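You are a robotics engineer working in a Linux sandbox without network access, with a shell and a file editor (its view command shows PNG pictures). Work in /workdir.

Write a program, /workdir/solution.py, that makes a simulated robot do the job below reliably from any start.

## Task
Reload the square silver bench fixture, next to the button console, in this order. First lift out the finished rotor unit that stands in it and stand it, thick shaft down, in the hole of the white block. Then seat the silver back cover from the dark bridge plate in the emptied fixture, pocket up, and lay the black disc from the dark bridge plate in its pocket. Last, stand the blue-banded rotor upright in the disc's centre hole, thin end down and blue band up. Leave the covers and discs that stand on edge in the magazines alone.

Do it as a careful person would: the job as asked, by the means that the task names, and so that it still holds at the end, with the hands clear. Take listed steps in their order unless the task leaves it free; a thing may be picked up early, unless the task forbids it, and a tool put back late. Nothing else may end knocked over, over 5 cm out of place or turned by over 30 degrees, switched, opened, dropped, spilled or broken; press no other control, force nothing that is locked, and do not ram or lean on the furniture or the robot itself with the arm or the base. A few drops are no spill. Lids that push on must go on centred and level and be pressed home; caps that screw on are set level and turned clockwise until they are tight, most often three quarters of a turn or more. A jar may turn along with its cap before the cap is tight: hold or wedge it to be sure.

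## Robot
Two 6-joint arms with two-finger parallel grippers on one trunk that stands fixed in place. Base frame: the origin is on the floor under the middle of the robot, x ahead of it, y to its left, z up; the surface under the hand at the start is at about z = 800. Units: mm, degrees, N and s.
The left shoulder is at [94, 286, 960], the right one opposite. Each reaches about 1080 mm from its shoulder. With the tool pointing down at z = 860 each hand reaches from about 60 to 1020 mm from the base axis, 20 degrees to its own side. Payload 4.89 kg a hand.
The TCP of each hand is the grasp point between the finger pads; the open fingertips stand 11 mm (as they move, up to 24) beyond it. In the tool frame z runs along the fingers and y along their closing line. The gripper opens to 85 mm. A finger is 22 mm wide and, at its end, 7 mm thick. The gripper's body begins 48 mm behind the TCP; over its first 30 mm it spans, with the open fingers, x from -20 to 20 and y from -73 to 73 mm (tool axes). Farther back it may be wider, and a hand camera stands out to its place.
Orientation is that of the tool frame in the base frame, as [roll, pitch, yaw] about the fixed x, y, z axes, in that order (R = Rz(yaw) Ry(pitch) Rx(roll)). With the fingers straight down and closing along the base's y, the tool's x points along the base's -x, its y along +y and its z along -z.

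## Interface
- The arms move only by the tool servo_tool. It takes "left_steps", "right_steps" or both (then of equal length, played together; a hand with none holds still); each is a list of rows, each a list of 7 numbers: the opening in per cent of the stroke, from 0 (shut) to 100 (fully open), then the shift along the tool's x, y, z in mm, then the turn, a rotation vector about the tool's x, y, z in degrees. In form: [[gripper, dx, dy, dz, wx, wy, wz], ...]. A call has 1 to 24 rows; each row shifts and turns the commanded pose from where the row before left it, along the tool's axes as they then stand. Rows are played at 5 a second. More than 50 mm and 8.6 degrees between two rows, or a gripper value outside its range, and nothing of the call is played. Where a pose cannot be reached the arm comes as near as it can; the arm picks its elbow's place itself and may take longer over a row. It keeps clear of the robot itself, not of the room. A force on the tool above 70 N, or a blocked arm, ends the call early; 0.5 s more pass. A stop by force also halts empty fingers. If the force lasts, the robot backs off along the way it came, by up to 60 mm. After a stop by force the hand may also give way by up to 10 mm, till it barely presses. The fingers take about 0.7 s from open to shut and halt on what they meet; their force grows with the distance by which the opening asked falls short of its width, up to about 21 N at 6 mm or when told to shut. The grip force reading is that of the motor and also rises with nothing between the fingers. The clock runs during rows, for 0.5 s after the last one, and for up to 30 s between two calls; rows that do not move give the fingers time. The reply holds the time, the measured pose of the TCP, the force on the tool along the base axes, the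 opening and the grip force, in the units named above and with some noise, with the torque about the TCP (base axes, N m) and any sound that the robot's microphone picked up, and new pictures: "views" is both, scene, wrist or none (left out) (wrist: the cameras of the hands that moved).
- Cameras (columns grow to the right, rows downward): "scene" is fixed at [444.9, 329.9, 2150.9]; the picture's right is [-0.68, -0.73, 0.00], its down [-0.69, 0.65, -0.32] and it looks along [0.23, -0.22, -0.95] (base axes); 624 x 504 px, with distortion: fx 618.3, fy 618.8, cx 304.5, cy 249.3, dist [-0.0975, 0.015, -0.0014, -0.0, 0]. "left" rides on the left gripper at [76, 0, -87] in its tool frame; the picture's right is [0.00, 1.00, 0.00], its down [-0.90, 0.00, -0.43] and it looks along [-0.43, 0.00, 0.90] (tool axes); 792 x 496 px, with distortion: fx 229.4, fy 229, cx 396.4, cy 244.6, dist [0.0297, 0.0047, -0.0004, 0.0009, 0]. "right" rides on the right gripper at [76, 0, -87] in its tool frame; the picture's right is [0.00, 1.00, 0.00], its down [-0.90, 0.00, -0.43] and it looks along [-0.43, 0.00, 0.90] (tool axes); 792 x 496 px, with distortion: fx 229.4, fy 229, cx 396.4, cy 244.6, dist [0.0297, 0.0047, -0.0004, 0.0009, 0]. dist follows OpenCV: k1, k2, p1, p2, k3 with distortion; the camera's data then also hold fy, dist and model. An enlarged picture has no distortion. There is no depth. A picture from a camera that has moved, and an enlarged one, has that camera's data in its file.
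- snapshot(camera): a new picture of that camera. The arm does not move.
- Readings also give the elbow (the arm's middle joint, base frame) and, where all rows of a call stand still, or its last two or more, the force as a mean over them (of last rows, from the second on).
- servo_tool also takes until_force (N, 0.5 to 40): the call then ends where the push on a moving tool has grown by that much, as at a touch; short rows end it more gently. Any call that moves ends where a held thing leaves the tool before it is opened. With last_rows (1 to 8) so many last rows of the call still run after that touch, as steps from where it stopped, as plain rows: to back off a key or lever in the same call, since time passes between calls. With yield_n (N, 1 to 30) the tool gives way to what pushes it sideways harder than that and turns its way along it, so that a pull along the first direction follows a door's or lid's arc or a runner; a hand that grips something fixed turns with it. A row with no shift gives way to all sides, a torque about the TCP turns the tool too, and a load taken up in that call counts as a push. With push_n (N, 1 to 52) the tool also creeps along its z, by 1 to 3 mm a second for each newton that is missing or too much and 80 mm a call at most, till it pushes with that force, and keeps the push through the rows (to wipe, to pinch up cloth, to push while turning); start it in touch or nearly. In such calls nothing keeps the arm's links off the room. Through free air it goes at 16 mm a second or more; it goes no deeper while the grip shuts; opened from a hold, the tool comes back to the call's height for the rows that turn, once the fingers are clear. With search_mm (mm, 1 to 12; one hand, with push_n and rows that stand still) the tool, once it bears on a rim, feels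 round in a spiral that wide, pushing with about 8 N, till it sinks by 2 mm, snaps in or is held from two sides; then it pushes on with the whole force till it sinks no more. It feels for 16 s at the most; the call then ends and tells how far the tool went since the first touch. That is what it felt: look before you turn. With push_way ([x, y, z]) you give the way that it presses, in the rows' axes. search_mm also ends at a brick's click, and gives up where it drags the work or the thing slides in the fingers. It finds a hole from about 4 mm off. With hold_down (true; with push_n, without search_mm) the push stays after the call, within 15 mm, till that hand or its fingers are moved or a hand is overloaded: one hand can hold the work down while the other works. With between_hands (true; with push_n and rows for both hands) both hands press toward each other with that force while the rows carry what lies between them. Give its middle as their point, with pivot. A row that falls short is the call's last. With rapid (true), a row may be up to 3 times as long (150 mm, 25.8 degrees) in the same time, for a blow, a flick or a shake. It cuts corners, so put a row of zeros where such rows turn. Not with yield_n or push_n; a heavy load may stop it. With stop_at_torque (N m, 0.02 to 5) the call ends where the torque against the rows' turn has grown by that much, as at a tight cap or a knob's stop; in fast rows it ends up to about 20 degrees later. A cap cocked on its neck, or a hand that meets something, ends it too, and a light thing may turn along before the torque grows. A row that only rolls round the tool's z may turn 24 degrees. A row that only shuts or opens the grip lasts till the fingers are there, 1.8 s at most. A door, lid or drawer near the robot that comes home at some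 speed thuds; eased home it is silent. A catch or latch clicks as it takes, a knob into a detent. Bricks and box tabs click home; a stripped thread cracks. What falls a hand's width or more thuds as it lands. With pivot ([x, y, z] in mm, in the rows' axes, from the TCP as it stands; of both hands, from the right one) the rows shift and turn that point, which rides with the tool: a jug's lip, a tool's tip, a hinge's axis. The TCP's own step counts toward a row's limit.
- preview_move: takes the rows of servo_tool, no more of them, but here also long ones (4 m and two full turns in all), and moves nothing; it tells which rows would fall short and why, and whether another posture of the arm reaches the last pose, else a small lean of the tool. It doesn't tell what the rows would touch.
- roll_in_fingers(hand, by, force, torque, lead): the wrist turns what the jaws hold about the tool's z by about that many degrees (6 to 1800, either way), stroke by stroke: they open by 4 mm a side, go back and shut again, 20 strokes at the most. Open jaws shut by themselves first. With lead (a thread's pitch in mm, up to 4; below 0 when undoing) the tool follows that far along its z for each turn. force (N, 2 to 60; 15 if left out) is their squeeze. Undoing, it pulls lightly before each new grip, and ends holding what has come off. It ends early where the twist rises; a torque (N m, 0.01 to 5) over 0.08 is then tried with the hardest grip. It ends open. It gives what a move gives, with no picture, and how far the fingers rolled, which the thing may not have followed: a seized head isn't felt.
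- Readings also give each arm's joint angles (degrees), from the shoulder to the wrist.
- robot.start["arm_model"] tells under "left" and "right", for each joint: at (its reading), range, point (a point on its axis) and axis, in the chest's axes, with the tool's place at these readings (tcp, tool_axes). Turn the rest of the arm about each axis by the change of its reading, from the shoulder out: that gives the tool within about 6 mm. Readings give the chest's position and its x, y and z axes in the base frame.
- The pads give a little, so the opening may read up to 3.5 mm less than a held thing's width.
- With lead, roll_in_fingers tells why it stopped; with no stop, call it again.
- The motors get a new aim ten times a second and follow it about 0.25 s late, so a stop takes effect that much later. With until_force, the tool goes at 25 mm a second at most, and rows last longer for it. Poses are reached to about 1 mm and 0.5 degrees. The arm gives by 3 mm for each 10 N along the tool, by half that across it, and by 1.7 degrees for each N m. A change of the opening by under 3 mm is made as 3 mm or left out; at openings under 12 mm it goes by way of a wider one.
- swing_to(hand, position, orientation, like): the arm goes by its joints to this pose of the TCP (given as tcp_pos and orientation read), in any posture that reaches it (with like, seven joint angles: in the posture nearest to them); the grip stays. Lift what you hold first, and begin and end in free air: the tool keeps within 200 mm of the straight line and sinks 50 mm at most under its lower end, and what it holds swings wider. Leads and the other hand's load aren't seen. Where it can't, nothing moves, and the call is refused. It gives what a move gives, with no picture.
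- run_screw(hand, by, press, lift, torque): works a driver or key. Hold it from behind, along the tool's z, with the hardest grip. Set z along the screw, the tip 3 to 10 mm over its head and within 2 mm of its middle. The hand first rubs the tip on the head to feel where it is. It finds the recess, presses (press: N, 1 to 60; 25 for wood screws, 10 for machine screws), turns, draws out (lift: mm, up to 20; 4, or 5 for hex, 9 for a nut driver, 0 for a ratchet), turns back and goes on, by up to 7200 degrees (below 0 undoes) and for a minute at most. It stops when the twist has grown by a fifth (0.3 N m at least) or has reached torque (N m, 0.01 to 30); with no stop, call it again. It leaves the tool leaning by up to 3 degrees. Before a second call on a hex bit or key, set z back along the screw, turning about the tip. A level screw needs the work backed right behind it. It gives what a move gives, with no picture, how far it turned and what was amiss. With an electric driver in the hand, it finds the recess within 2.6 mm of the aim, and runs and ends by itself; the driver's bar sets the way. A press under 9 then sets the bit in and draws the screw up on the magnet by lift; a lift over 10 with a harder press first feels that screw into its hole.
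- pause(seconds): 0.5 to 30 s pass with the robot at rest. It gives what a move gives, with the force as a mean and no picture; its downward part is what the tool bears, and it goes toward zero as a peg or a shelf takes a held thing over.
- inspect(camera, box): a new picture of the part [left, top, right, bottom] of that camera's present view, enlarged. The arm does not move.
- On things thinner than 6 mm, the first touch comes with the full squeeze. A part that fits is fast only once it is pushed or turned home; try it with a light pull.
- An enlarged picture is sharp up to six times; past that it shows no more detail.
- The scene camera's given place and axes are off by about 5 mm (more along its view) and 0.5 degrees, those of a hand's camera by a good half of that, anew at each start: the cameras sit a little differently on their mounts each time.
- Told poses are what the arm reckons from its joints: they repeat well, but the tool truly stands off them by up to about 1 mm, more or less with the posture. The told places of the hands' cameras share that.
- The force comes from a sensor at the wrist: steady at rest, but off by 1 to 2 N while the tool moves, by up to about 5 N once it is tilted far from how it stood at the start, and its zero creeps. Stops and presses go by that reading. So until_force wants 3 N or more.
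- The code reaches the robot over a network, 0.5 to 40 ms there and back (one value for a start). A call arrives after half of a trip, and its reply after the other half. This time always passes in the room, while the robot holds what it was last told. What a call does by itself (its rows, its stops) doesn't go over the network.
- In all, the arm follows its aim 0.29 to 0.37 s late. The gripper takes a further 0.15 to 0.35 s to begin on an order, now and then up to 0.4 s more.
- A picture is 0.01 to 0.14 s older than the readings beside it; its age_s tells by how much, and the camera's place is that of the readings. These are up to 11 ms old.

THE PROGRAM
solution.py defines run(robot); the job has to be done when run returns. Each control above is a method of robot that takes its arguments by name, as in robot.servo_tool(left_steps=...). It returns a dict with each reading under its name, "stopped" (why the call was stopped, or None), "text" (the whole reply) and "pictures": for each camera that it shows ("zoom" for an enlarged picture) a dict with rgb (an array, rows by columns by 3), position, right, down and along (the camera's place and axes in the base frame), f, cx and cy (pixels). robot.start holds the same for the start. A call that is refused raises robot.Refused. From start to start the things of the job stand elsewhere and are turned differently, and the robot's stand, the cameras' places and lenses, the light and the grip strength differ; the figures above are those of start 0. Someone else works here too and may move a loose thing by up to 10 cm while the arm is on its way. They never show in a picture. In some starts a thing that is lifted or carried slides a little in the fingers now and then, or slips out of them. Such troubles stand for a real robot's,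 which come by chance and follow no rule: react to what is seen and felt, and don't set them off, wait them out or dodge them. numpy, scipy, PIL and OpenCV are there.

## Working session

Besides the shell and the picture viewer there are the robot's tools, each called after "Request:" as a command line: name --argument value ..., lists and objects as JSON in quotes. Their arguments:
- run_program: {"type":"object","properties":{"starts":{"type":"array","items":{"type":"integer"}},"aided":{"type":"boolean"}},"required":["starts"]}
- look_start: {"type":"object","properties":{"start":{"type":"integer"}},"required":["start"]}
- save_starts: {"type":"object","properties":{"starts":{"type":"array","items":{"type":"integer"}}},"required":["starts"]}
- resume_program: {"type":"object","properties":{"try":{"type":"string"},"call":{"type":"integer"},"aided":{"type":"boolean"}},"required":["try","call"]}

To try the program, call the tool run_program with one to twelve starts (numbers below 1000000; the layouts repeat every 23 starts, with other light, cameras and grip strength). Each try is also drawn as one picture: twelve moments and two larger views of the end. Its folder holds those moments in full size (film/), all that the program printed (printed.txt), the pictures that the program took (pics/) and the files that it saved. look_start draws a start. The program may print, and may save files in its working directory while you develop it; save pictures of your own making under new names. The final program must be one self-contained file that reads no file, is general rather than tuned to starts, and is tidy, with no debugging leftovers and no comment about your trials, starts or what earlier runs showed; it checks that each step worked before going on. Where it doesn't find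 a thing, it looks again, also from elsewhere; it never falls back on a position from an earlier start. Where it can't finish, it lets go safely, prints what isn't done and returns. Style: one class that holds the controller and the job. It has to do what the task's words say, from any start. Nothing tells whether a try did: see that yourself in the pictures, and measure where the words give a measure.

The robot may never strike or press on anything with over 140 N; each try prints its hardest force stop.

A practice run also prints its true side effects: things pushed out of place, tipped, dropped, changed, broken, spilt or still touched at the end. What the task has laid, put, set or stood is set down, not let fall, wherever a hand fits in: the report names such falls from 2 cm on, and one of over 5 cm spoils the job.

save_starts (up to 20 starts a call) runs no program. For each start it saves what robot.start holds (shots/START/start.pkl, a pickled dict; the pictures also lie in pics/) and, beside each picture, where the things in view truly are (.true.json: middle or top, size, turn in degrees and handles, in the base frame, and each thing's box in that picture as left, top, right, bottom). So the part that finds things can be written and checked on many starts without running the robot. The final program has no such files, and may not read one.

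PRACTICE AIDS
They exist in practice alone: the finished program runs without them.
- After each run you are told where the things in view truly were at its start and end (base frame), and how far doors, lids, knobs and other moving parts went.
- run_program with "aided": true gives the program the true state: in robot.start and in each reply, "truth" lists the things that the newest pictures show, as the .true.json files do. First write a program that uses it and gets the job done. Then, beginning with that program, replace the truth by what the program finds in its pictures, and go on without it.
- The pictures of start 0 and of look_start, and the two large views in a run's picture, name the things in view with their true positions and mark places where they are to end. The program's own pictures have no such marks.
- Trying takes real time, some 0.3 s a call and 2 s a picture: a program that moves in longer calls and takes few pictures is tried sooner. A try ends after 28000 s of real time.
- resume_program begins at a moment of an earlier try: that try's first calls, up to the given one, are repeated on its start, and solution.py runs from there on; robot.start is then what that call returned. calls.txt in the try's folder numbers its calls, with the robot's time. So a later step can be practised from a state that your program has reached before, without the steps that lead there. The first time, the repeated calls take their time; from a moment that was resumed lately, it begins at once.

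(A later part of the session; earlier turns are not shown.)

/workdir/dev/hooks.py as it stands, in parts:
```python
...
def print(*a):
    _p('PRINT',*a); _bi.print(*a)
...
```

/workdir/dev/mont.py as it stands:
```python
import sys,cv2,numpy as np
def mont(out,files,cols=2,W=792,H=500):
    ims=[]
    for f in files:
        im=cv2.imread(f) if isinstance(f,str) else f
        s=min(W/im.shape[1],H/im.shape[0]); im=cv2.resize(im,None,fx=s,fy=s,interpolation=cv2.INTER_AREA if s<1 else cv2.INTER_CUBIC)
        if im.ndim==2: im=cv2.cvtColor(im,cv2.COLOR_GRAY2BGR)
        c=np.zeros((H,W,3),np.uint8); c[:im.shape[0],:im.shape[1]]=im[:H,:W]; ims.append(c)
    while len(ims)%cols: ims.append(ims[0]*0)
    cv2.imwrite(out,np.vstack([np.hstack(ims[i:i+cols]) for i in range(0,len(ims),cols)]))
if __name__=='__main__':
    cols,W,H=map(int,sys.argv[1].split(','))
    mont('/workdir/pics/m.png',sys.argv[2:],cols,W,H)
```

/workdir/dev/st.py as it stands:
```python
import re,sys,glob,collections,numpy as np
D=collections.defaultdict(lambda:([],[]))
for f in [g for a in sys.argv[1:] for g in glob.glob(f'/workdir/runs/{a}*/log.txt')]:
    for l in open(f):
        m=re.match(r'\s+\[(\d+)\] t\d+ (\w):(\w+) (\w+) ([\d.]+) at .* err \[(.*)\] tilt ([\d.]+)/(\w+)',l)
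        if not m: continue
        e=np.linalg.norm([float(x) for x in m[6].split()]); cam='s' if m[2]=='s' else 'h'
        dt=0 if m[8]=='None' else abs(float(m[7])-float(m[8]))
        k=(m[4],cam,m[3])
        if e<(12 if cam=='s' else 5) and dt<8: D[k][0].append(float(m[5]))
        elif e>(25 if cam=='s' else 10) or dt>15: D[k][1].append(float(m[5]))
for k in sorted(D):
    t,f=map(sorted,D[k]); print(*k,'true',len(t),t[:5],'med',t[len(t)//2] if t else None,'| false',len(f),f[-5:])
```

Request:
run_program --starts '[38,46,47,48,49,50,51,52]' --aided true

```text
start 38: the program ran to its end; ended at 788 s after 568 calls; force stops 0; side effects: none; picture: runs/029_start38/film.png
truly, at the start (base frame, mm): pressed rotor unit middle [550.0, 125.0, 884.0], turned -90.0 degrees; unit stand well top [865.0, -201.0, 812.0], turned -44.0 degrees; back cover middle [866.0, 260.0, 818.0], turned 122.0 degrees; bench fixture nest top [550.0, 125.0, 820.0], turned -90.0 degrees; inertia disc middle [885.0, 43.0, 810.0], turned 85.0 degrees; back cover pocket top [866.0, 260.0, 819.0], turned 110.0 degrees; blue banded rotor middle [950.0, -70.0, 826.0], turned -90.0 degrees; inertia disc bore top [885.0, 43.0, 791.0], turned 73.0 degrees; back cover of the pressed unit middle [550.0, 125.0, 947.0], turned to 0.0 degrees (shut 0.0, open 360.0); red emergency stop middle [565.0, -255.0, 858.0], slid to 0.0 (shut 0.0, open 8.0); press power switch middle [526.0, -200.0, 844.0], turned to 90.0 degrees (shut 0.0, open 90.0); counter reset button middle [522.0, -150.0, 839.0], slid to -0.0 (shut 0.0, open 4.0); press button middle [522.0, -100.0, 839.0], slid to -0.0 (shut 0.0, open 4.0); back button middle [522.0, -50.0, 839.0], slid to -0.0 (shut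 0.0, open 4.0); index button middle [522.0, 0.0, 839.0], slid to -0.0 (shut 0.0, open 4.0); green rack middle [545.0, -440.0, 811.0], turned -90.0 degrees
truly, at the end (base frame, mm): pressed rotor unit middle [864.0, -201.0, 892.0], turned -136.0 degrees; unit stand well top [864.0, -202.0, 812.0], turned -44.0 degrees; back cover middle [550.0, 125.0, 832.0], turned 90.0 degrees; bench fixture nest top [550.0, 125.0, 820.0], turned -90.0 degrees; inertia disc middle [550.0, 125.0, 837.0], turned 92.0 degrees; back cover pocket top [550.0, 125.0, 833.0], turned 78.0 degrees; blue banded rotor middle [550.0, 125.0, 898.0], turned 150.0 degrees; inertia disc bore top [550.0, 125.0, 818.0], turned 80.0 degrees; green rack middle [545.0, -440.0, 811.0], turned -90.0 degrees; red emergency stop middle [565.0, -255.0, 858.0], slid to 0.0 (shut 0.0, open 8.0); red reject tray middle [560.0, -660.0, 815.0], turned -90.0 degrees; press power switch middle [526.0, -200.0, 844.0], turned to 90.0 degrees (shut 0.0, open 90.0); grey rag middle [340.0, -711.0, 801.0], its own corners [[238.0, -636.0, 801.0], [239.0, -640.0, 803.0], [440.0, -640.0, 802.0], [439.0, -639.0, 801.0]], 52% lying open; counter reset button middle [522.0, -150.0, 839.0], slid to -0.0 (shut 0.0, open 4.0)
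truly, parts that move: back cover of the pressed unit turns from 0 (shut) to 360 (open) degrees: 0 at the start, -100.8 to 0 on the way, -10.8 at the end; red emergency stop slides from 0 (shut) to 8 (open) mm: 0 at the start, 0 to 0 on the way, 0 at the end; press power switch turns from 0 (shut) to 90 (open) degrees: 90 at the start, 90 to 90 on the way, 90 at the end; counter reset button slides from 0 (shut) to 4 (open) mm: -0 at the start, -0 to -0 on the way, -0 at the end; press button slides from 0 (shut) to 4 (open) mm: -0 at the start, -0 to -0 on the way, -0 at the end; back button slides from 0 (shut) to 4 (open) mm: -0 at the start, -0 to -0 on the way, -0 at the end; index button slides from 0 (shut) to 4 (open) mm: -0 at the start, -0 to -0 on the way, -0 at the end
unit: the grip missed; trying again
unit: it slipped out of the fingers; trying again
unit: it slipped out of the fingers; trying again
cover: it slipped out of the fingers; trying again
cover: it slipped out of the fingers; trying again
Done: the unit stands in the block; cover, disc and rotor are in the fixture.

start 46: the program ran to its end; ended at 340 s after 255 calls; force stops 0; side effects: none; picture: runs/029_start46/film.png
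truly, at the start (base frame, mm): pressed rotor unit middle [550.0, 125.0, 884.0], turned -90.0 degrees; unit stand well top [889.0, -185.0, 812.0], turned -36.0 degrees; back cover middle [1004.0, 216.0, 818.0], turned -179.0 degrees; bench fixture nest top [550.0, 125.0, 820.0], turned -90.0 degrees; inertia disc middle [850.0, 306.0, 810.0], turned -64.0 degrees; back cover pocket top [1004.0, 216.0, 819.0], turned 169.0 degrees; blue banded rotor middle [950.0, -70.0, 826.0], turned -90.0 degrees; inertia disc bore top [850.0, 306.0, 791.0], turned -76.0 degrees; press button middle [522.0, -100.0, 839.0], slid to -0.0 (shut 0.0, open 4.0); counter reset button middle [522.0, -150.0, 839.0], slid to -0.0 (shut 0.0, open 4.0); back button middle [522.0, -50.0, 839.0], slid to -0.0 (shut 0.0, open 4.0); press power switch middle [526.0, -200.0, 844.0], turned to 90.0 degrees (shut 0.0, open 90.0); index button middle [522.0, 0.0, 839.0], slid to -0.0 (shut 0.0, open 4.0); red emergency stop middle [565.0, -255.0, 858.0], slid to 0.0 (shut 0.0, open 8.0); back cover of the pressed unit middle [550.0, 125.0, 947.0], turned to 0.0 degrees (shut 0.0, open 360.0); white unit stand middle [889.0, -185.0, 840.0], turned -36.0 degrees
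truly, at the end (base frame, mm): pressed rotor unit middle [889.0, -185.0, 892.0], turned -79.0 degrees; unit stand well top [889.0, -185.0, 812.0], turned -36.0 degrees; back cover middle [550.0, 125.0, 832.0], turned 180.0 degrees; bench fixture nest top [550.0, 125.0, 820.0], turned -90.0 degrees; inertia disc middle [551.0, 125.0, 837.0], turned -61.0 degrees; back cover pocket top [550.0, 125.0, 833.0], turned 168.0 degrees; blue banded rotor middle [551.0, 126.0, 898.0], turned 6.0 degrees; inertia disc bore top [551.0, 125.0, 818.0], turned -73.0 degrees; green rack middle [545.0, -440.0, 811.0], turned -90.0 degrees; red emergency stop middle [565.0, -255.0, 858.0], slid to 0.0 (shut 0.0, open 8.0); red reject tray middle [560.0, -660.0, 815.0], turned -90.0 degrees; press power switch middle [526.0, -200.0, 844.0], turned to 90.0 degrees (shut 0.0, open 90.0); grey rag middle [340.0, -711.0, 801.0], its own corners [[238.0, -636.0, 801.0], [239.0, -640.0, 803.0], [440.0, -640.0, 802.0], [439.0, -639.0, 801.0]], 52% lying open; counter reset button middle [522.0, -150.0, 839.0], slid to -0.0 (shut 0.0, open 4.0)
truly, parts that move: press button slides from 0 (shut) to 4 (open) mm: -0 at the start, -0 to -0 on the way, -0 at the end; counter reset button slides from 0 (shut) to 4 (open) mm: -0 at the start, -0 to -0 on the way, -0 at the end; back button slides from 0 (shut) to 4 (open) mm: -0 at the start, -0 to -0 on the way, -0 at the end; press power switch turns from 0 (shut) to 90 (open) degrees: 90 at the start, 90 to 90 on the way, 90 at the end; index button slides from 0 (shut) to 4 (open) mm: -0 at the start, -0 to -0 on the way, -0 at the end; red emergency stop slides from 0 (shut) to 8 (open) mm: 0 at the start, 0 to 0 on the way, 0 at the end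; back cover of the pressed unit turns from 0 (shut) to 360 (open) degrees: 0 at the start, -2 to 0 on the way, -2 at the end
Done: the unit stands in the block; cover, disc and rotor are in the fixture.

start 47: the program ran to its end; ended at 1004 s after 711 calls; force stops 0; side effects: none; picture: runs/029_start47/film.png
truly, at the start (base frame, mm): pressed rotor unit middle [550.0, 25.0, 884.0], turned -90.0 degrees; unit stand well top [1037.0, -329.0, 812.0], turned -63.0 degrees; back cover middle [1033.0, 95.0, 818.0], turned -38.0 degrees; bench fixture nest top [550.0, 25.0, 820.0], turned -90.0 degrees; inertia disc middle [1010.0, 257.0, 810.0], turned 34.0 degrees; back cover pocket top [1033.0, 95.0, 819.0], turned -50.0 degrees; blue banded rotor middle [950.0, -170.0, 826.0], turned -90.0 degrees; inertia disc bore top [1010.0, 257.0, 791.0], turned 22.0 degrees; back cover of the pressed unit middle [550.0, 25.0, 947.0], turned to 0.0 degrees (shut 0.0, open 360.0); counter reset button middle [522.0, -250.0, 839.0], slid to -0.0 (shut 0.0, open 4.0); press button middle [522.0, -200.0, 839.0], slid to -0.0 (shut 0.0, open 4.0); press power switch middle [526.0, -300.0, 844.0], turned to 90.0 degrees (shut 0.0, open 90.0); red emergency stop middle [565.0, -355.0, 858.0], slid to 0.0 (shut 0.0, open 8.0); back button middle [522.0, -150.0, 839.0], slid to -0.0 (shut 0.0, open 4.0); index button middle [522.0, -100.0, 839.0], slid to -0.0 (shut 0.0, open 4.0); green rack middle [545.0, -540.0, 811.0], turned -90.0 degrees
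truly, at the end (base frame, mm): pressed rotor unit middle [1036.0, -330.0, 892.0], turned -23.0 degrees; unit stand well top [1037.0, -329.0, 812.0], turned -63.0 degrees; back cover middle [550.0, 25.0, 832.0], turned 0.0 degrees; bench fixture nest top [550.0, 25.0, 820.0], turned -90.0 degrees; inertia disc middle [550.0, 24.0, 837.0], turned 25.0 degrees; back cover pocket top [550.0, 25.0, 833.0], turned -12.0 degrees; blue banded rotor middle [550.0, 25.0, 898.0], turned 96.0 degrees; inertia disc bore top [550.0, 24.0, 818.0], turned 13.0 degrees; red emergency stop middle [565.0, -355.0, 858.0], slid to 0.0 (shut 0.0, open 8.0); green rack middle [545.0, -540.0, 811.0], turned -90.0 degrees; press power switch middle [526.0, -300.0, 844.0], turned to 90.0 degrees (shut 0.0, open 90.0); counter reset button middle [522.0, -250.0, 839.0], slid to -0.0 (shut 0.0, open 4.0); press button middle [522.0, -200.0, 839.0], slid to -0.0 (shut 0.0, open 4.0); back button middle [522.0, -150.0, 839.0], slid to -0.0 (shut 0.0, open 4.0); rotor middle [553.0, 810.0, 884.0], turned -16.0 degrees; red reject tray middle [560.0, -760.0, 815.0], turned -90.0 degrees
truly, parts that move: back cover of the pressed unit turns from 0 (shut) to 360 (open) degrees: 0 at the start, -0.2 to 209.3 on the way, 148.8 at the end; counter reset button slides from 0 (shut) to 4 (open) mm: -0 at the start, -0 to -0 on the way, -0 at the end; press button slides from 0 (shut) to 4 (open) mm: -0 at the start, -0 to -0 on the way, -0 at the end; press power switch turns from 0 (shut) to 90 (open) degrees: 90 at the start, 90 to 90 on the way, 90 at the end; red emergency stop slides from 0 (shut) to 8 (open) mm: 0 at the start, 0 to 0 on the way, 0 at the end; back button slides from 0 (shut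) to 4 (open) mm: -0 at the start, -0 to -0 on the way, -0 at the end; index button slides from 0 (shut) to 4 (open) mm: -0 at the start, -0 to -0 on the way, -0 at the end; turntable turns from 0 (shut) to 360 (open) degrees: -0 at the start, -0 to -0 on the way, -0 at the end
unit: it slipped out of the fingers; trying again
unit: it slipped out of the fingers; trying again
unit: it slipped out of the fingers; trying again
unit: it slipped out of the fingers; trying again
disc: it slipped out of the fingers; trying again
disc: it slipped out of the fingers; trying again
rotor: it slipped out of the fingers; trying again
Done: the unit stands in the block; cover, disc and rotor are in the fixture.

start 48: the program ran to its end; ended at 349 s after 277 calls; force stops 0; side effects: none; picture: runs/029_start48/film.png
truly, at the start (base frame, mm): pressed rotor unit middle [550.0, 175.0, 884.0], turned -90.0 degrees; unit stand well top [978.0, -204.0, 812.0], turned -158.0 degrees; back cover middle [944.0, 176.0, 818.0], turned -112.0 degrees; bench fixture nest top [550.0, 175.0, 820.0], turned -90.0 degrees; inertia disc middle [858.0, 345.0, 810.0], turned -119.0 degrees; back cover pocket top [944.0, 176.0, 819.0], turned -124.0 degrees; blue banded rotor middle [950.0, -20.0, 826.0], turned -90.0 degrees; inertia disc bore top [858.0, 345.0, 791.0], turned -131.0 degrees; back cover of the pressed unit middle [550.0, 175.0, 947.0], turned to 0.0 degrees (shut 0.0, open 360.0); red emergency stop middle [565.0, -205.0, 858.0], slid to 0.0 (shut 0.0, open 8.0); press power switch middle [526.0, -150.0, 844.0], turned to 90.0 degrees (shut 0.0, open 90.0); counter reset button middle [522.0, -100.0, 839.0], slid to -0.0 (shut 0.0, open 4.0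); press button middle [522.0, -50.0, 839.0], slid to -0.0 (shut 0.0, open 4.0); back button middle [522.0, 0.0, 839.0], slid to -0.0 (shut 0.0, open 4.0); index button middle [522.0, 50.0, 839.0], slid to -0.0 (shut 0.0, open 4.0); green rack middle [545.0, -390.0, 811.0], turned -90.0 degrees
truly, at the end (base frame, mm): pressed rotor unit middle [978.0, -205.0, 892.0], turned -88.0 degrees; unit stand well top [978.0, -204.0, 812.0], turned -158.0 degrees; back cover middle [549.0, 175.0, 832.0], turned -90.0 degrees; bench fixture nest top [550.0, 175.0, 820.0], turned -90.0 degrees; inertia disc middle [549.0, 175.0, 837.0], turned -118.0 degrees; back cover pocket top [549.0, 175.0, 833.0], turned -102.0 degrees; blue banded rotor middle [549.0, 175.0, 898.0], turned -177.0 degrees; inertia disc bore top [549.0, 175.0, 818.0], turned -130.0 degrees; green rack middle [545.0, -390.0, 811.0], turned -90.0 degrees; red reject tray middle [560.0, -610.0, 815.0], turned -90.0 degrees; grey rag middle [340.0, -661.0, 801.0], its own corners [[238.0, -586.0, 801.0], [239.0, -590.0, 803.0], [440.0, -590.0, 802.0], [439.0, -589.0, 801.0]], 52% lying open; red emergency stop middle [565.0, -205.0, 858.0], slid to 0.0 (shut 0.0, open 8.0); press power switch middle [526.0, -150.0, 844.0], turned to 90.0 degrees (shut 0.0, open 90.0); arbor press ram middle [610.0, -850.0, 1123.0], slid to 0.0 (shut 0.0, open 39.0)
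truly, parts that move: back cover of the pressed unit turns from 0 (shut) to 360 (open) degrees: 0 at the start, -0.2 to 0.2 on the way, -0.2 at the end; red emergency stop slides from 0 (shut) to 8 (open) mm: 0 at the start, 0 to 0 on the way, 0 at the end; press power switch turns from 0 (shut) to 90 (open) degrees: 90 at the start, 90 to 90 on the way, 90 at the end; counter reset button slides from 0 (shut) to 4 (open) mm: -0 at the start, -0 to -0 on the way, -0 at the end; press button slides from 0 (shut) to 4 (open) mm: -0 at the start, -0 to -0 on the way, -0 at the end; back button slides from 0 (shut) to 4 (open) mm: -0 at the start, -0 to -0 on the way, -0 at the end; index button slides from 0 (shut) to 4 (open) mm: -0 at the start, -0 to -0 on the way, -0 at the end; arbor press ram slides from 0 (shut) to 39 (open) mm: 0 at the start, 0 to 0 on the way, 0 at the end
rotor: it has been moved; trying again
Done: the unit stands in the block; cover, disc and rotor are in the fixture.

start 49: the program ran to its end; ended at 364 s after 298 calls; force stops 0; side effects: none; picture: runs/029_start49/film.png
truly, at the start (base frame, mm): pressed rotor unit middle [550.0, 125.0, 884.0], turned -90.0 degrees; unit stand well top [920.0, -220.0, 812.0], turned -90.0 degrees; back cover middle [1000.0, 70.0, 818.0], turned -78.0 degrees; bench fixture nest top [550.0, 125.0, 820.0], turned -90.0 degrees; inertia disc middle [900.0, 230.0, 810.0], turned -90.0 degrees; back cover pocket top [1000.0, 70.0, 819.0], turned -90.0 degrees; blue banded rotor middle [950.0, -70.0, 826.0], turned -90.0 degrees; inertia disc bore top [900.0, 230.0, 791.0], turned -102.0 degrees; back cover of the pressed unit middle [550.0, 125.0, 947.0], turned to 0.0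 degrees (shut 0.0, open 360.0); red emergency stop middle [565.0, -255.0, 858.0], slid to 0.0 (shut 0.0, open 8.0); press power switch middle [526.0, -200.0, 844.0], turned to 90.0 degrees (shut 0.0, open 90.0); counter reset button middle [522.0, -150.0, 839.0], slid to -0.0 (shut 0.0, open 4.0); press button middle [522.0, -100.0, 839.0], slid to -0.0 (shut 0.0, open 4.0); back button middle [522.0, -50.0, 839.0], slid to -0.0 (shut 0.0, open 4.0); index button middle [522.0, 0.0, 839.0], slid to -0.0 (shut 0.0, open 4.0); white unit stand middle [920.0, -220.0, 840.0], turned -90.0 degrees
truly, at the end (base frame, mm): pressed rotor unit middle [920.0, -221.0, 892.0], turned -74.0 degrees; back cover middle [550.0, 124.0, 832.0], turned -90.0 degrees; bench fixture nest top [550.0, 125.0, 820.0], turned -90.0 degrees; inertia disc middle [550.0, 124.0, 837.0], turned -90.0 degrees; back cover pocket top [550.0, 124.0, 833.0], turned -102.0 degrees; blue banded rotor middle [550.0, 123.0, 898.0], turned 2.0 degrees; inertia disc bore top [550.0, 124.0, 818.0], turned -102.0 degrees; green rack middle [545.0, -440.0, 811.0], turned -90.0 degrees; red emergency stop middle [565.0, -255.0, 858.0], slid to 0.0 (shut 0.0, open 8.0); red reject tray middle [560.0, -660.0, 815.0], turned -90.0 degrees; press power switch middle [526.0, -200.0, 844.0], turned to 90.0 degrees (shut 0.0, open 90.0); grey rag middle [340.0, -711.0, 801.0], its own corners [[238.0, -636.0, 801.0], [239.0, -640.0, 803.0], [440.0, -640.0, 802.0], [439.0, -639.0, 801.0]], 52% lying open; counter reset button middle [522.0, -150.0, 839.0], slid to -0.0 (shut 0.0, open 4.0)
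truly, parts that move: back cover of the pressed unit turns from 0 (shut) to 360 (open) degrees: 0 at the start, -1.8 to 0.1 on the way, -1.8 at the end; red emergency stop slides from 0 (shut) to 8 (open) mm: 0 at the start, 0 to 0 on the way, 0 at the end; press power switch turns from 0 (shut) to 90 (open) degrees: 90 at the start, 90 to 90 on the way, 90 at the end; counter reset button slides from 0 (shut) to 4 (open) mm: -0 at the start, -0 to -0 on the way, -0 at the end; press button slides from 0 (shut) to 4 (open) mm: -0 at the start, -0 to -0 on the way, -0 at the end; back button slides from 0 (shut) to 4 (open) mm: -0 at the start, -0 to -0 on the way, -0 at the end; index button slides from 0 (shut) to 4 (open) mm: -0 at the start, -0 to -0 on the way, -0 at the end
rotor: it has been moved; trying again
Done: the unit stands in the block; cover, disc and rotor are in the fixture.

start 50: the program ran to its end; ended at 367 s after 296 calls; force stops 0; side effects: none; picture: runs/029_start50/film.png
truly, at the start (base frame, mm): pressed rotor unit middle [550.0, 225.0, 884.0], turned -90.0 degrees; unit stand well top [1048.0, -171.0, 812.0], turned 177.0 degrees; back cover middle [1022.0, 249.0, 818.0], turned 50.0 degrees; bench fixture nest top [550.0, 225.0, 820.0], turned -90.0 degrees; inertia disc middle [854.0, 99.0, 810.0], turned 172.0 degrees; back cover pocket top [1022.0, 249.0, 819.0], turned 38.0 degrees; blue banded rotor middle [950.0, 30.0, 826.0], turned -90.0 degrees; inertia disc bore top [854.0, 99.0, 791.0], turned 160.0 degrees; red emergency stop middle [565.0, -155.0, 858.0], slid to 0.0 (shut 0.0, open 8.0); back cover of the pressed unit middle [550.0, 225.0, 947.0], turned to 0.0 degrees (shut 0.0,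 open 360.0); press power switch middle [526.0, -100.0, 844.0], turned to 90.0 degrees (shut 0.0, open 90.0); counter reset button middle [522.0, -50.0, 839.0], slid to -0.0 (shut 0.0, open 4.0); press button middle [522.0, 0.0, 839.0], slid to -0.0 (shut 0.0, open 4.0); back button middle [522.0, 50.0, 839.0], slid to -0.0 (shut 0.0, open 4.0); green rack middle [545.0, -340.0, 811.0], turned -90.0 degrees; index button middle [522.0, 100.0, 839.0], slid to -0.0 (shut 0.0, open 4.0)
truly, at the end (base frame, mm): pressed rotor unit middle [1048.0, -171.0, 892.0], turned -88.0 degrees; unit stand well top [1048.0, -171.0, 812.0], turned 177.0 degrees; back cover middle [551.0, 225.0, 832.0], turned 90.0 degrees; bench fixture nest top [550.0, 225.0, 820.0], turned -90.0 degrees; inertia disc middle [550.0, 225.0, 837.0], turned 173.0 degrees; back cover pocket top [551.0, 225.0, 833.0], turned 78.0 degrees; blue banded rotor middle [551.0, 225.0, 898.0], turned 21.0 degrees; inertia disc bore top [550.0, 225.0, 818.0], turned 161.0 degrees; red reject tray middle [560.0, -560.0, 815.0], turned -90.0 degrees; green rack middle [545.0, -340.0, 811.0], turned -90.0 degrees; grey rag middle [340.0, -611.0, 801.0], its own corners [[238.0, -536.0, 801.0], [239.0, -540.0, 803.0], [440.0, -540.0, 802.0], [439.0, -539.0, 801.0]], 52% lying open; arbor press ram middle [610.0, -800.0, 1123.0], slid to 0.0 (shut 0.0, open 39.0); red emergency stop middle [565.0, -155.0, 858.0], slid to 0.0 (shut 0.0, open 8.0); bench scale middle [360.0, -800.0, 809.0], turned -90.0 degrees
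truly, parts that move: red emergency stop slides from 0 (shut) to 8 (open) mm: 0 at the start, 0 to 0 on the way, 0 at the end; back cover of the pressed unit turns from 0 (shut) to 360 (open) degrees: 0 at the start, 0 to 0.2 on the way, 0.2 at the end; press power switch turns from 0 (shut) to 90 (open) degrees: 90 at the start, 90 to 90 on the way, 90 at the end; counter reset button slides from 0 (shut) to 4 (open) mm: -0 at the start, -0 to -0 on the way, -0 at the end; press button slides from 0 (shut) to 4 (open) mm: -0 at the start, -0 to -0 on the way, -0 at the end; back button slides from 0 (shut) to 4 (open) mm: -0 at the start, -0 to -0 on the way, -0 at the end; index button slides from 0 (shut) to 4 (open) mm: -0 at the start, -0 to -0 on the way, -0 at the end; arbor press ram slides from 0 (shut) to 39 (open) mm: 0 at the start, 0 to 0 on the way, 0 at the end
cover: it slipped out of the fingers; trying again
Done: the unit stands in the block; cover, disc and rotor are in the fixture.

start 51: the program ran to its end; ended at 331 s after 263 calls; force stops 0; side effects: none; picture: runs/029_start51/film.png
truly, at the start (base frame, mm): pressed rotor unit middle [650.0, 225.0, 884.0], turned -90.0 degrees; back cover middle [1094.0, 416.0, 818.0], turned -57.0 degrees; bench fixture nest top [650.0, 225.0, 820.0], turned -90.0 degrees; inertia disc middle [941.0, 285.0, 810.0], turned -82.0 degrees; back cover pocket top [1094.0, 416.0, 819.0], turned -69.0 degrees; blue banded rotor middle [1050.0, 30.0, 826.0], turned -90.0 degrees; inertia disc bore top [941.0, 285.0, 791.0], turned -94.0 degrees; red emergency stop middle [665.0, -155.0, 858.0], slid to 0.0 (shut 0.0, open 8.0); press power switch middle [626.0, -100.0, 844.0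], turned to 90.0 degrees (shut 0.0, open 90.0); back cover of the pressed unit middle [650.0, 225.0, 947.0], turned to 0.0 degrees (shut 0.0, open 360.0); counter reset button middle [622.0, -50.0, 839.0], slid to -0.0 (shut 0.0, open 4.0); press button middle [622.0, 0.0, 839.0], slid to -0.0 (shut 0.0, open 4.0); back button middle [622.0, 50.0, 839.0], slid to -0.0 (shut 0.0, open 4.0); index button middle [622.0, 100.0, 839.0], slid to -0.0 (shut 0.0, open 4.0); green rack middle [645.0, -340.0, 811.0], turned -90.0 degrees
truly, at the end (base frame, mm): pressed rotor unit middle [1094.0, -232.0, 892.0], turned -98.0 degrees; back cover middle [651.0, 225.0, 832.0], turned -90.0 degrees; bench fixture nest top [650.0, 225.0, 820.0], turned -90.0 degrees; inertia disc middle [651.0, 225.0, 837.0], turned -83.0 degrees; back cover pocket top [651.0, 225.0, 833.0], turned -102.0 degrees; blue banded rotor middle [651.0, 225.0, 898.0], turned 6.0 degrees; inertia disc bore top [651.0, 225.0, 818.0], turned -95.0 degrees; grey rag middle [440.0, -611.0, 801.0], its own corners [[338.0, -536.0, 801.0], [339.0, -540.0, 803.0], [540.0, -540.0, 802.0], [539.0, -539.0, 801.0]], 52% lying open; red reject tray middle [660.0, -560.0, 815.0], turned -90.0 degrees; green rack middle [645.0, -340.0, 811.0], turned -90.0 degrees; bench scale middle [460.0, -800.0, 809.0], turned -90.0 degrees; arbor press ram middle [710.0, -800.0, 1123.0], slid to 0.0 (shut 0.0, open 39.0)
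truly, parts that move: red emergency stop slides from 0 (shut) to 8 (open) mm: 0 at the start, 0 to 0 on the way, 0 at the end; press power switch turns from 0 (shut) to 90 (open) degrees: 90 at the start, 90 to 90 on the way, 90 at the end; back cover of the pressed unit turns from 0 (shut) to 360 (open) degrees: 0 at the start, 0 to 0.5 on the way, 0.5 at the end; counter reset button slides from 0 (shut) to 4 (open) mm: -0 at the start, -0 to -0 on the way, -0 at the end; press button slides from 0 (shut) to 4 (open) mm: -0 at the start, -0 to -0 on the way, -0 at the end; back button slides from 0 (shut) to 4 (open) mm: -0 at the start, -0 to -0 on the way, -0 at the end; index button slides from 0 (shut) to 4 (open) mm: -0 at the start, -0 to -0 on the way, -0 at the end; arbor press ram slides from 0 (shut) to 39 (open) mm: 0 at the start, 0 to 0 on the way, 0 at the end
Done: the unit stands in the block; cover, disc and rotor are in the fixture.

start 52: the program ran to its end; ended at 357 s after 284 calls; force stops 0; side effects: none; picture: runs/029_start52/film.png
truly, at the start (base frame, mm): pressed rotor unit middle [550.0, 25.0, 884.0], turned -90.0 degrees; back cover middle [946.0, 52.0, 818.0], turned -93.0 degrees; bench fixture nest top [550.0, 25.0, 820.0], turned -90.0 degrees; inertia disc middle [965.0, 269.0, 810.0], turned -171.0 degrees; back cover pocket top [946.0, 52.0, 819.0], turned -105.0 degrees; blue banded rotor middle [950.0, -170.0, 826.0], turned -90.0 degrees; inertia disc bore top [965.0, 269.0, 791.0], turned 177.0 degrees; red emergency stop middle [565.0, -355.0, 858.0], slid to 0.0 (shut 0.0, open 8.0); back cover of the pressed unit middle [550.0, 25.0, 947.0], turned to 0.0 degrees (shut 0.0, open 360.0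); press power switch middle [526.0, -300.0, 844.0], turned to 90.0 degrees (shut 0.0, open 90.0); counter reset button middle [522.0, -250.0, 839.0], slid to -0.0 (shut 0.0, open 4.0); press button middle [522.0, -200.0, 839.0], slid to -0.0 (shut 0.0, open 4.0); back button middle [522.0, -150.0, 839.0], slid to -0.0 (shut 0.0, open 4.0); index button middle [522.0, -100.0, 839.0], slid to -0.0 (shut 0.0, open 4.0); green rack middle [545.0, -540.0, 811.0], turned -90.0 degrees
truly, at the end (base frame, mm): pressed rotor unit middle [1058.0, -289.0, 892.0], turned -84.0 degrees; back cover middle [550.0, 25.0, 832.0], turned -90.0 degrees; bench fixture nest top [550.0, 25.0, 820.0], turned -90.0 degrees; inertia disc middle [551.0, 25.0, 837.0], turned -177.0 degrees; back cover pocket top [550.0, 25.0, 833.0], turned -102.0 degrees; blue banded rotor middle [551.0, 25.0, 898.0], turned -10.0 degrees; inertia disc bore top [551.0, 25.0, 818.0], turned 171.0 degrees; red emergency stop middle [565.0, -355.0, 858.0], slid to 0.0 (shut 0.0, open 8.0); green rack middle [545.0, -540.0, 811.0], turned -90.0 degrees; press power switch middle [526.0, -300.0, 844.0], turned to 90.0 degrees (shut 0.0, open 90.0); counter reset button middle [522.0, -250.0, 839.0], slid to -0.0 (shut 0.0, open 4.0); press button middle [522.0, -200.0, 839.0], slid to -0.0 (shut 0.0, open 4.0); back button middle [522.0, -150.0, 839.0], slid to -0.0 (shut 0.0, open 4.0); rotor middle [553.0, 810.0, 884.0], turned -16.0 degrees; red reject tray middle [560.0, -760.0, 815.0], turned -90.0 degrees; rotor middle [628.0, 810.0, 884.0], turned 95.0 degrees
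truly, parts that move: red emergency stop slides from 0 (shut) to 8 (open) mm: 0 at the start, 0 to 0 on the way, 0 at the end; back cover of the pressed unit turns from 0 (shut) to 360 (open) degrees: 0 at the start, -0.7 to 0 on the way, -0.7 at the end; press power switch turns from 0 (shut) to 90 (open) degrees: 90 at the start, 90 to 90 on the way, 90 at the end; counter reset button slides from 0 (shut) to 4 (open) mm: -0 at the start, -0 to -0 on the way, -0 at the end; press button slides from 0 (shut) to 4 (open) mm: -0 at the start, -0 to -0 on the way, -0 at the end; back button slides from 0 (shut) to 4 (open) mm: -0 at the start, -0 to -0 on the way, -0 at the end; index button slides from 0 (shut) to 4 (open) mm: -0 at the start, -0 to -0 on the way, -0 at the end; turntable turns from 0 (shut) to 360 (open) degrees: -0 at the start, -0 to -0 on the way, -0 at the end
disc: it has been moved; trying again
Done: the unit stands in the block; cover, disc and rotor are in the fixture.
```

```bash
cd /workdir; grep -v search runs/029_start38/log.txt | grep -B9 -A12 "grip missed" | cut -c1-150; for s in 38 47; do echo == $s; grep -h "^PICK\|^RELEASE\|^PRINT\|^DRAG" runs/029_start$s/log.txt | sed 's/ grip at.*//; s/ F \[.*//; s/  */ /g' | grep -i unit | cut -c1-100; done; python3 dev/st.py 029
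```

```text
  [007] t21 s:wide rotor 0.42 at [869.1 -67.9 822.2] err [-0.9  2.3 -3.8] tilt 90.0/90 (0.4s)
  [008] t21 s:wide cover 0.60 at [864.5 261.7 803. ] err [-1.5  1.7 -3. ] tilt 0.2/0 (0.3s)
  [009] t21 s:wide disc 0.85 at [883.9  45.1 803.2] err [-1.1  2.1 -2.5] tilt 0.0/0 (0.2s)
  [010] t41 r:wide block 0.80 at [ 864.9 -202.   806. ] err [-0.1 -1.  -0. ] tilt 0.1/None (0.4s)
  [011] t49 r:wide unit 0.53 at [550.8 123.9 804.5] err [-0.4 -1.7  0.5] tilt 1.0/0 (0.7s)
MOVE unit t49
PICK unit left [20.5 65.1 -0.1] grip at [-3.8  1.6 84.9]
  [012] t61 l:exact unit 0.47 at [550.2 124.7 803.9] err [ 0.  -0.4 -0.1] tilt 0.1/0 (0.6s)
RELEASE unit off seat [-314.7  326.8   -8.1] slant 0.1 tool [28.  65.1 -0.5] F [0.7, 1.4, 2.8]
PRINT unit: the grip missed; trying again
  [013] t78 s:wide block 0.70 at [ 864.3 -198.6  805.6] err [-0.7  2.4 -0.4] tilt 0.3/None (0.3s)
  [014] t78 s:wide rotor 0.42 at [869.1 -67.9 822.3] err [-0.9  2.2 -3.9] tilt 90.2/90 (0.3s)
  [015] t78 s:wide cover 0.60 at [864.5 261.6 803. ] err [-1.5  1.7 -3. ] tilt 0.3/0 (0.3s)
  [016] t78 s:wide disc 0.85 at [883.9  45.1 803.2] err [-1.1  2.1 -2.5] tilt 0.1/0 (0.2s)
  [017] t78 s:wide unit 0.63 at [549.7 125.3 803. ] err [-0.2  0.3 -1. ] tilt 0.0/0 (0.4s)
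  [018] t89 l:wide unit 0.51 at [551.1 123.2 802.6] err [ 1.6 -2.7 -1.4] tilt 0.7/0 (0.6s)
  [019] t99 r:wide block 0.81 at [ 865.1 -201.9  805.9] err [ 0.1 -0.9 -0.1] tilt 0.1/None (0.4s)
MOVE unit t99
PICK unit left [14.9 65.   0.1] grip at [-1.9  3.6 84.9]
  [020] t110 l:exact unit 0.50 at [550.3 124.9 804.1] err [ 0.2 -0.3  0.1] tilt 0.2/0 (0.6s)
  [021] t122 l:held spindle 0.41 at [550.2 124.8 803.9] err [ 0.1 -0.2 -0.1] tilt 0.1/0 (0.2s)
  [022] t122 l:held spindle 0.41 at [549.2 124.3 803.7] err [-0.4 -0.4 -0.3] tilt 0.4/0 (0.4s)
== 38
PICK unit left [20.5 65.1 -0.1]
RELEASE unit off seat [-314.7 326.8 -8.1] slant 0.1 tool [28. 65.1 -0.5]
PRINT unit: the grip missed; trying again
PICK unit left [14.9 65. 0.1]
RELEASE unit off seat [-39.3 114.5 97.8] slant 0.1 tool [-30.2 65. -0.1]
PRINT unit: it slipped out of the fingers; trying again
PICK unit right [111.9 -5.8 0. ]
RELEASE unit off seat [-155.4 265.6 -12. ] slant 0.1 tool [-60.6 -80.2 -0.7]
PICK unit left [-61.1 65.1 0.2]
RELEASE unit off seat [-154.2 264.7 96. ] slant 0.4 tool [-61.4 64.9 0.4]
PRINT unit: it slipped out of the fingers; trying again
PICK unit right [137.3 -3.9 0. ]
RELEASE unit off seat [-154.9 266.1 -12.2] slant 0.1 tool [-59.9 -80.1 0.2]
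PICK unit left [-61.1 65.1 0.2]
RELEASE unit off seat [-0.1 0.1 -0.1] slant 0.3 tool [-59.7 65.3 0.3]
PRINT Done: the unit stands in the block; cover, disc and rotor are in the fixture.
== 47
PICK unit right [14. 65.1 0. ]
RELEASE unit off seat [-178.1 221.1 55. ] slant 2.9 tool [12.4 63.2 0.3]
PRINT unit: it slipped out of the fingers; trying again
PICK unit left [-129.6 -6.2 -0. ]
RELEASE unit off seat [-313.6 250.9 71.3] slant 74.4 tool [-130.1 -6.5 0. ]
PRINT unit: it slipped out of the fingers; trying again
PICK unit left [-127.8 -6.1 0. ]
RELEASE unit off seat [-324.8 532.9 -12.5] slant 0.2 tool [-89.3 -79.8 0.9]
PICK unit right [15. 64.9 0.1]
RELEASE unit off seat [-129.7 209.3 63.7] slant 0.1 tool [13.9 65. -0.2]
PRINT unit: it slipped out of the fingers; trying again
PICK unit right [90.8 -3.1 0. ]
RELEASE unit off seat [-325.5 374. -6.2] slant 0.3 tool [-58.5 -81.5 1.6]
PICK unit right [125.1 64.9 -0.5]
RELEASE unit off seat [-57.6 65.1 83.5] slant 0.2 tool [57.1 64.3 -0.3]
PRINT unit: it slipped out of the fingers; trying again
PICK unit right [-138.8 -8.4 34.7]
RELEASE unit off seat [-326.2 373.4 -11.7] slant 0.2 tool [-61.1 -80.8 -0.7]
PICK unit right [124.2 65. -0.5]
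RELEASE unit off seat [-5.3 -5. 0.7] slant 3.2 tool [42.5 65.6 -0.2]
PRINT Done: the unit stands in the block; cover, disc and rotor are in the fixture.
block h exact true 11 [0.71, 0.73, 0.77, 0.77, 0.81] med 0.86 | false 0 []
block h wide true 69 [0.57, 0.63, 0.69, 0.71, 0.74] med 0.84 | false 0 []
block s wide true 25 [0.5, 0.53, 0.53, 0.55, 0.56] med 0.72 | false 6 [0.31, 0.33, 0.33, 0.34, 0.4]
cover h exact true 27 [0.64, 0.64, 0.64, 0.64, 0.66] med 0.71 | false 0 []
cover h held true 70 [0.26, 0.39, 0.52, 0.53, 0.54] med 0.77 | false 0 []
cover h wide true 53 [0.36, 0.56, 0.58, 0.58, 0.59] med 0.65 | false 0 []
cover s wide true 19 [0.43, 0.47, 0.53, 0.53, 0.57] med 0.6 | false 10 [0.2, 0.2, 0.21, 0.23, 0.46]
disc h exact true 10 [0.79, 0.83, 0.84, 0.84, 0.85] med 0.85 | false 1 [0.0]
disc h held true 68 [0.63, 0.64, 0.64, 0.65, 0.65] med 0.8 | false 0 []
disc h wide true 15 [0.53, 0.56, 0.65, 0.73, 0.75] med 0.77 | false 0 []
disc s wide true 19 [0.58, 0.71, 0.71, 0.71, 0.71] med 0.73 | false 4 [0.1, 0.1, 0.11, 0.23]
fixture h exact true 8 [0.62, 0.63, 0.69, 0.76, 0.77] med 0.77 | false 0 []
fixture h wide true 30 [0.5, 0.53, 0.54, 0.54, 0.55] med 0.71 | false 0 []
hub h wide true 11 [0.84, 0.86, 0.87, 0.87, 0.87] med 0.87 | false 0 []
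rotor h exact true 16 [0.39, 0.44, 0.45, 0.45, 0.46] med 0.62 | false 2 [0.0, 0.05]
rotor h held true 94 [0.35, 0.39, 0.4, 0.41, 0.41] med 0.53 | false 0 []
rotor h wide true 33 [0.44, 0.46, 0.47, 0.48, 0.48] med 0.54 | false 4 [0.08, 0.1, 0.15, 0.21]
rotor s wide true 30 [0.37, 0.38, 0.38, 0.39, 0.4] med 0.42 | false 18 [0.16, 0.17, 0.18, 0.18, 0.32]
spindle h held true 89 [0.11, 0.17, 0.19, 0.2, 0.24] med 0.38 | false 1 [0.2]
unit h exact true 20 [0.46, 0.46, 0.46, 0.46, 0.47] med 0.52 | false 0 []
unit h held true 22 [0.28, 0.29, 0.4, 0.51, 0.52] med 0.58 | false 0 []
unit h wide true 36 [0.44, 0.46, 0.48, 0.5, 0.51] med 0.53 | false 3 [0.26, 0.3, 0.39]
unit s wide true 19 [0.38, 0.39, 0.45, 0.46, 0.48] med 0.54 | false 11 [0.21, 0.24, 0.26, 0.33, 0.41]
```

```bash
cd /workdir; awk '$2>58 && $2<76' runs/029_start38/calls.txt; ls runs/029_start38/film; grep -H "[lr]:wide unit 0.39\|s:wide block 0.40\|s:wide cover 0.4[36]\|[lr]:wide cover 0.36\|held cover 0.[23]" runs/029*/log.txt | cut -c10-150; grep -v search runs/029_start47/log.txt | grep -B12 -A4 "off seat \[-5.3" | cut -c1-140
```

```text
48 59.3 s servo_tool
49 60.1 s servo_tool
50 61.0 s servo_tool
51 61.0 s inspect
52 62.7 s servo_tool
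53 63.5 s servo_tool
54 64.4 s servo_tool
55 65.2 s servo_tool
56 66.1 s servo_tool
57 67.9 s servo_tool
58 69.0 s servo_tool
59 70.4 s servo_tool
60 71.5 s servo_tool
61 72.3 s servo_tool
62 73.1 s servo_tool
63 75.9 s servo_tool
00_0s.png
01_34s.png
02_70s.png
03_103s.png
04_146s.png
05_215s.png
06_302s.png
07_401s.png
08_525s.png
09_601s.png
10_704s.png
11_788s.png
start38/log.txt:  [092] t524 s:wide cover 0.46 at [862.8 262.1 825.7] err [-2.6 -3.7 18.2] tilt 29.5/0 (0.3s)
start38/log.txt:  [111] t606 l:held cover 0.39 at [549.4 124.9 861. ] err [-0.7 -0.1  4. ] tilt 0.6/0 (0.2s)
start46/log.txt:  [035] t149 l:held cover 0.26 at [549.1 124.6 863.1] err [-0.9 -0.3  3.1] tilt 0.2/1 (0.2s)
start50/log.txt:  [007] t20 s:wide block 0.40 at [549.7 218.2 801.8] err [-498.3  389.2   -4.2] tilt 0.2/None (0.3s)
start50/log.txt:  [038] t157 s:wide cover 0.43 at [1018.7  251.   814.7] err [-7.5 -3.3  8.6] tilt 7.2/0 (0.3s)
start50/log.txt:  [042] t168 l:wide cover 0.36 at [1026.4  253.4  806. ] err [-1.7 -0.6 -0.1] tilt 6.6/0 (0.6s)
start51/log.txt:  [024] t55 l:wide unit 0.39 at [652.7 224.6 811.3] err [-11.3   2.4   6. ] tilt 10.3/0 (1.2s)
  [116] t658 r:held spindle 0.33 at [1037.4 -330.5  909.6] err [ 0.2 -0.7  0.6] tilt 0.2/1 (0.2s)
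  [117] t658 r:held spindle 0.38 at [1035.6 -332.1  908.2] err [-1.1 -1.9 -0.8] tilt 0.3/1 (0.4s)
     slid [ 1.9 -0.1 -1. ] 0.5 deg
  [118] t658 r:wide block 0.93 at [1037.4 -330.1  806.3] err [ 0.4 -1.1  0.3] tilt 0.2/None (0.4s)
  [119] t664 r:held spindle 0.31 at [1036.9 -328.5  880.3] err [-2.  -2.2 -1.8] tilt 0.5/2 (0.2s)
  [120] t664 r:held spindle 0.36 at [1041.  -325.1  881.6] err [-0.2 -0.8 -0.4] tilt 2.5/2 (0.5s)
     slid [-2.1  0.2  1.6] 2.2 deg
  [121] t664 r:exact block 0.86 at [1037.4 -329.7  806.2] err [ 0.3 -0.7  0.2] tilt 0.2/None (0.2s)
  stop t673 touch [1032.8, -333.8, 899.3] [-1.0, 0.8, -2.3] 39.7
  [122] t673 r:held spindle 0.19 at [1036.7 -330.6  812.1] err [ 0.1 -1.1  0.1] tilt 0.5/0 (0.2s)
  [123] t673 r:held spindle 0.26 at [1032.  -334.7  812.9] err [-0.6 -1.7  0.8] tilt 3.2/0 (0.4s)
     slid [-0.3 -0.  -1.3] 3.8 deg
RELEASE unit off seat [-5.3 -5.   0.7] slant 3.2 tool [42.5 65.6 -0.2] F [-1.0, 0.8, -2.3]
  seated? unit True [ 0.  -0.5  0.1] 0.0
  [124] t684 r:wide unit 0.53 at [1036.3 -330.9  812.1] err [ 0.5 -0.8  0.1] tilt 0.2/0 (0.7s)
  [125] t684 r:wide block 0.79 at [1038.2 -329.7  806.5] err [ 1.2 -0.7  0.5] tilt 0.2/None (0.4s)
  [126] t684 r:wide rotor 0.71 at [ 890.5 -308.2  826.8] err [-0.6 -0.2  0.6] tilt 90.1/90 (0.9s)
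```

```bash
cd /workdir; python3 dev/mont.py 2,640,420 runs/029_start38/m012.jpg runs/029_start38/film/02_70s.png runs/029_start50/m042.jpg runs/029_start50/m038.jpg; grep -v search runs/029_start50/log.txt | grep -B8 -A8 "\[042\]" | cut -c1-140; sed -n 3,12p runs/029_start50/log.txt | cut -c1-140; grep "\[00[5-9]\]" runs/029_start50/log.txt | cut -c1-140
```

```text
  [034] t157 s:wide block 0.61 at [1041.4 -170.2  805.6] err [-6.6  0.8 -0.4] tilt 0.2/None (0.3s)
  [035] t157 s:wide rotor 0.45 at [865.6  30.6 825.4] err [-4.5  0.2 -3.1] tilt 91.8/90 (0.4s)
  [036] t157 s:wide disc 0.73 at [850.8  99.4 803. ] err [-3.2  0.4 -2.7] tilt 0.0/0 (0.1s)
  [037] t157 s:wide cover 0.44 at [1021.2  251.8  814.4] err [-7.2 -3.4  8.1] tilt 12.9/0 (0.3s)
  [038] t157 s:wide cover 0.43 at [1018.7  251.   814.7] err [-7.5 -3.3  8.6] tilt 7.2/0 (0.3s)
  [039] t157 s:wide cover 0.20 at [550.2 223.8 824.7] err [-476.   -31.9   18.4] tilt 13.4/0 (0.3s)
  [040] t157 s:wide cover 0.14 at [550.8 224.2 803.1] err [-476.2  -28.8   -2.9] tilt 0.0/0 (0.4s)
  [041] t157 s:wide cover 0.23 at [547.3 224.3 835.6] err [-476.4  -32.9   28.3] tilt 26.3/0 (0.3s)
  [042] t168 l:wide cover 0.36 at [1026.4  253.4  806. ] err [-1.7 -0.6 -0.1] tilt 6.6/0 (0.6s)
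  [043] t168 l:wide cover 0.68 at [1025.3  252.3  806. ] err [-1.4 -0.6  0. ] tilt 1.3/0 (0.9s)
  [044] t176 l:wide fixture 0.68 at [549.5 224.6 799.4] err [-0.4 -0.3 -0.6] tilt 0.3/None (0.5s)
MOVE cover t176
PICK cover left [-38.4  19.9  -0.2] grip at [ 0.   0.9 25.4]
  [045] t181 l:exact cover 0.78 at [1026.6  253.   805.3] err [-0.3 -0.  -0.7] tilt 0.3/0 (0.2s)
  [046] t191 l:held cover 0.82 at [1026.3  252.7  805.6] err [-0.6 -0.3 -0.4] tilt 0.4/0 (0.3s)
  [047] t191 l:held cover 0.82 at [1026.3  252.8  805.7] err [-0.6 -0.2 -0.3] tilt 0.4/0 (0.6s)
  [048] t199 l:held cover 0.80 at [549.8 224.2 862.1] err [-0.2  0.3 -0.9] tilt 0.2/0 (0.2s)
  search scene unit [ 590. -220.] [190. 240.] ['0.35 [ 538. -224.]'] 0.4s
  search scene unit [590. 260.] [190. 240.] ['0.46 [550. 236.]'] 0.3s
  search scene unit [ 970. -220.] [190. 240.] ['0.22 [ 978. -152.]'] 0.4s
  search scene unit [970. 260.] [190. 240.] ['0.24 [970. 236.]'] 0.4s
  [003] t11 s:wide unit 0.63 at [547.7 235.3 803. ] err [-2.3 10.1 -1. ] tilt 0.1/0 (0.3s)
  [004] t16 l:wide fixture 0.71 at [549.4 224.2 799.4] err [-0.6 -0.7 -0.6] tilt 0.2/None (0.4s)
  search scene block [537.8 -95.7] [190. 240.] ['0.30 [554.  72.]'] 0.3s
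  search scene block [540.1 384.3] [190. 240.] ['0.33 [552. 220.]'] 0.3s
  search scene block [917.8 -97.6] [190. 240.] ['0.64 [1042. -170.]'] 0.3s
  search scene block [920.1 382.4] [190. 240.] ['0.22 [840. 434.]'] 0.4s
  [005] t20 s:wide block 0.56 at [1042.1 -170.4  803.3] err [-5.9  0.6 -2.7] tilt 0.1/None (0.2s)
  [006] t20 s:wide block 0.55 at [1042.1 -170.3  803.2] err [-5.9  0.7 -2.8] tilt 0.1/None (0.2s)
  [007] t20 s:wide block 0.40 at [549.7 218.2 801.8] err [-498.3  389.2   -4.2] tilt 0.2/None (0.3s)
  [008] t20 s:wide block 0.33 at [544.5  71.3 803.4] err [-503.5  242.3   -2.6] tilt 0.1/None (0.3s)
  [009] t20 s:wide block 0.31 at [553.7  71.1 803.4] err [-494.3  242.1   -2.6] tilt 0.1/None (0.2s)
```

View /workdir/pics/m.png

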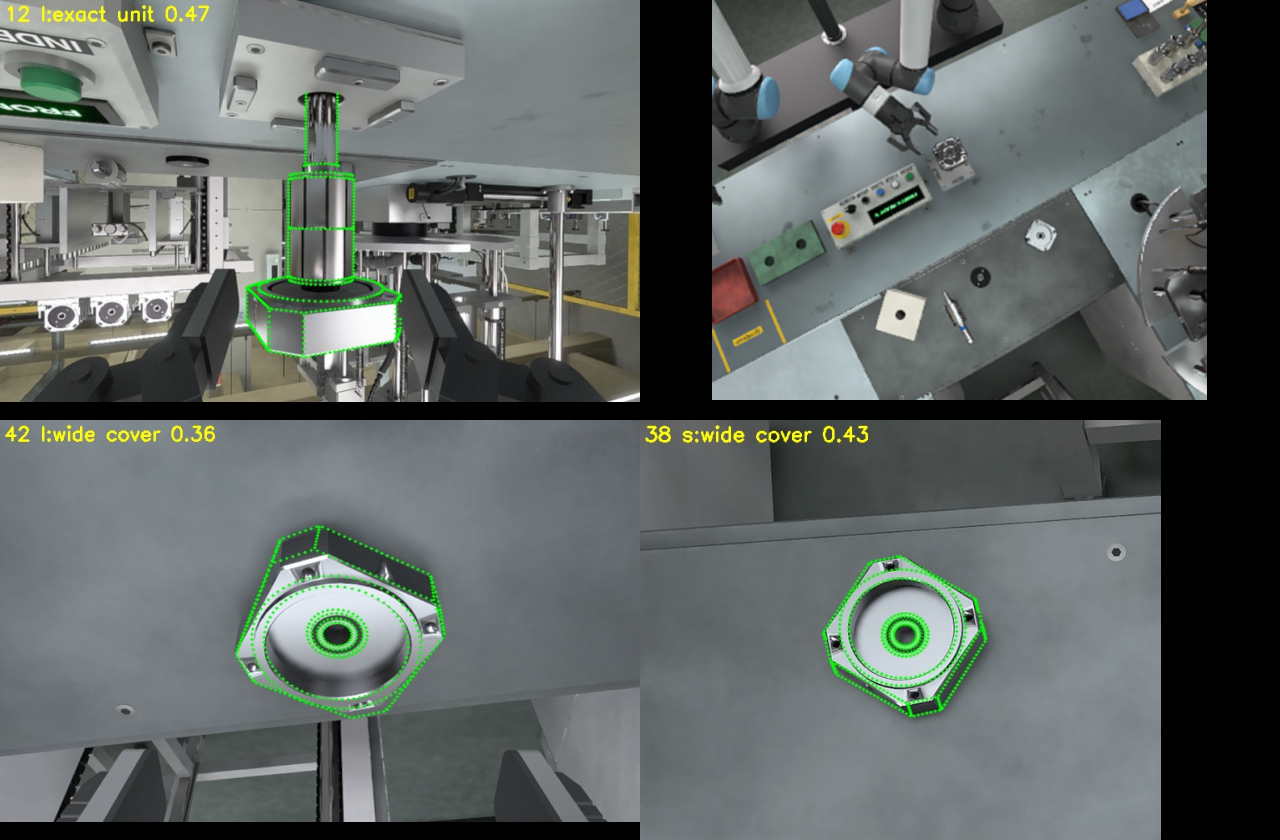

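```bash
cd /workdir; cat > solution.py <<'E'
def run(robot):
    s=robot.start
    print(s['text'][:900])
    rows=[[75,0,0,5,0,0,0]]*4
    print('PREVIEW',robot.preview_move(left_steps=rows)['text'][:600])
    r=robot.servo_tool(left_steps=rows,until_force=8); print('SERVO',r['stopped'],r['text'][:700])
    r=robot.servo_tool(left_steps=rows); print('SERVO',r['stopped'],r['text'][:700])
E
```

```text
(no output)
```

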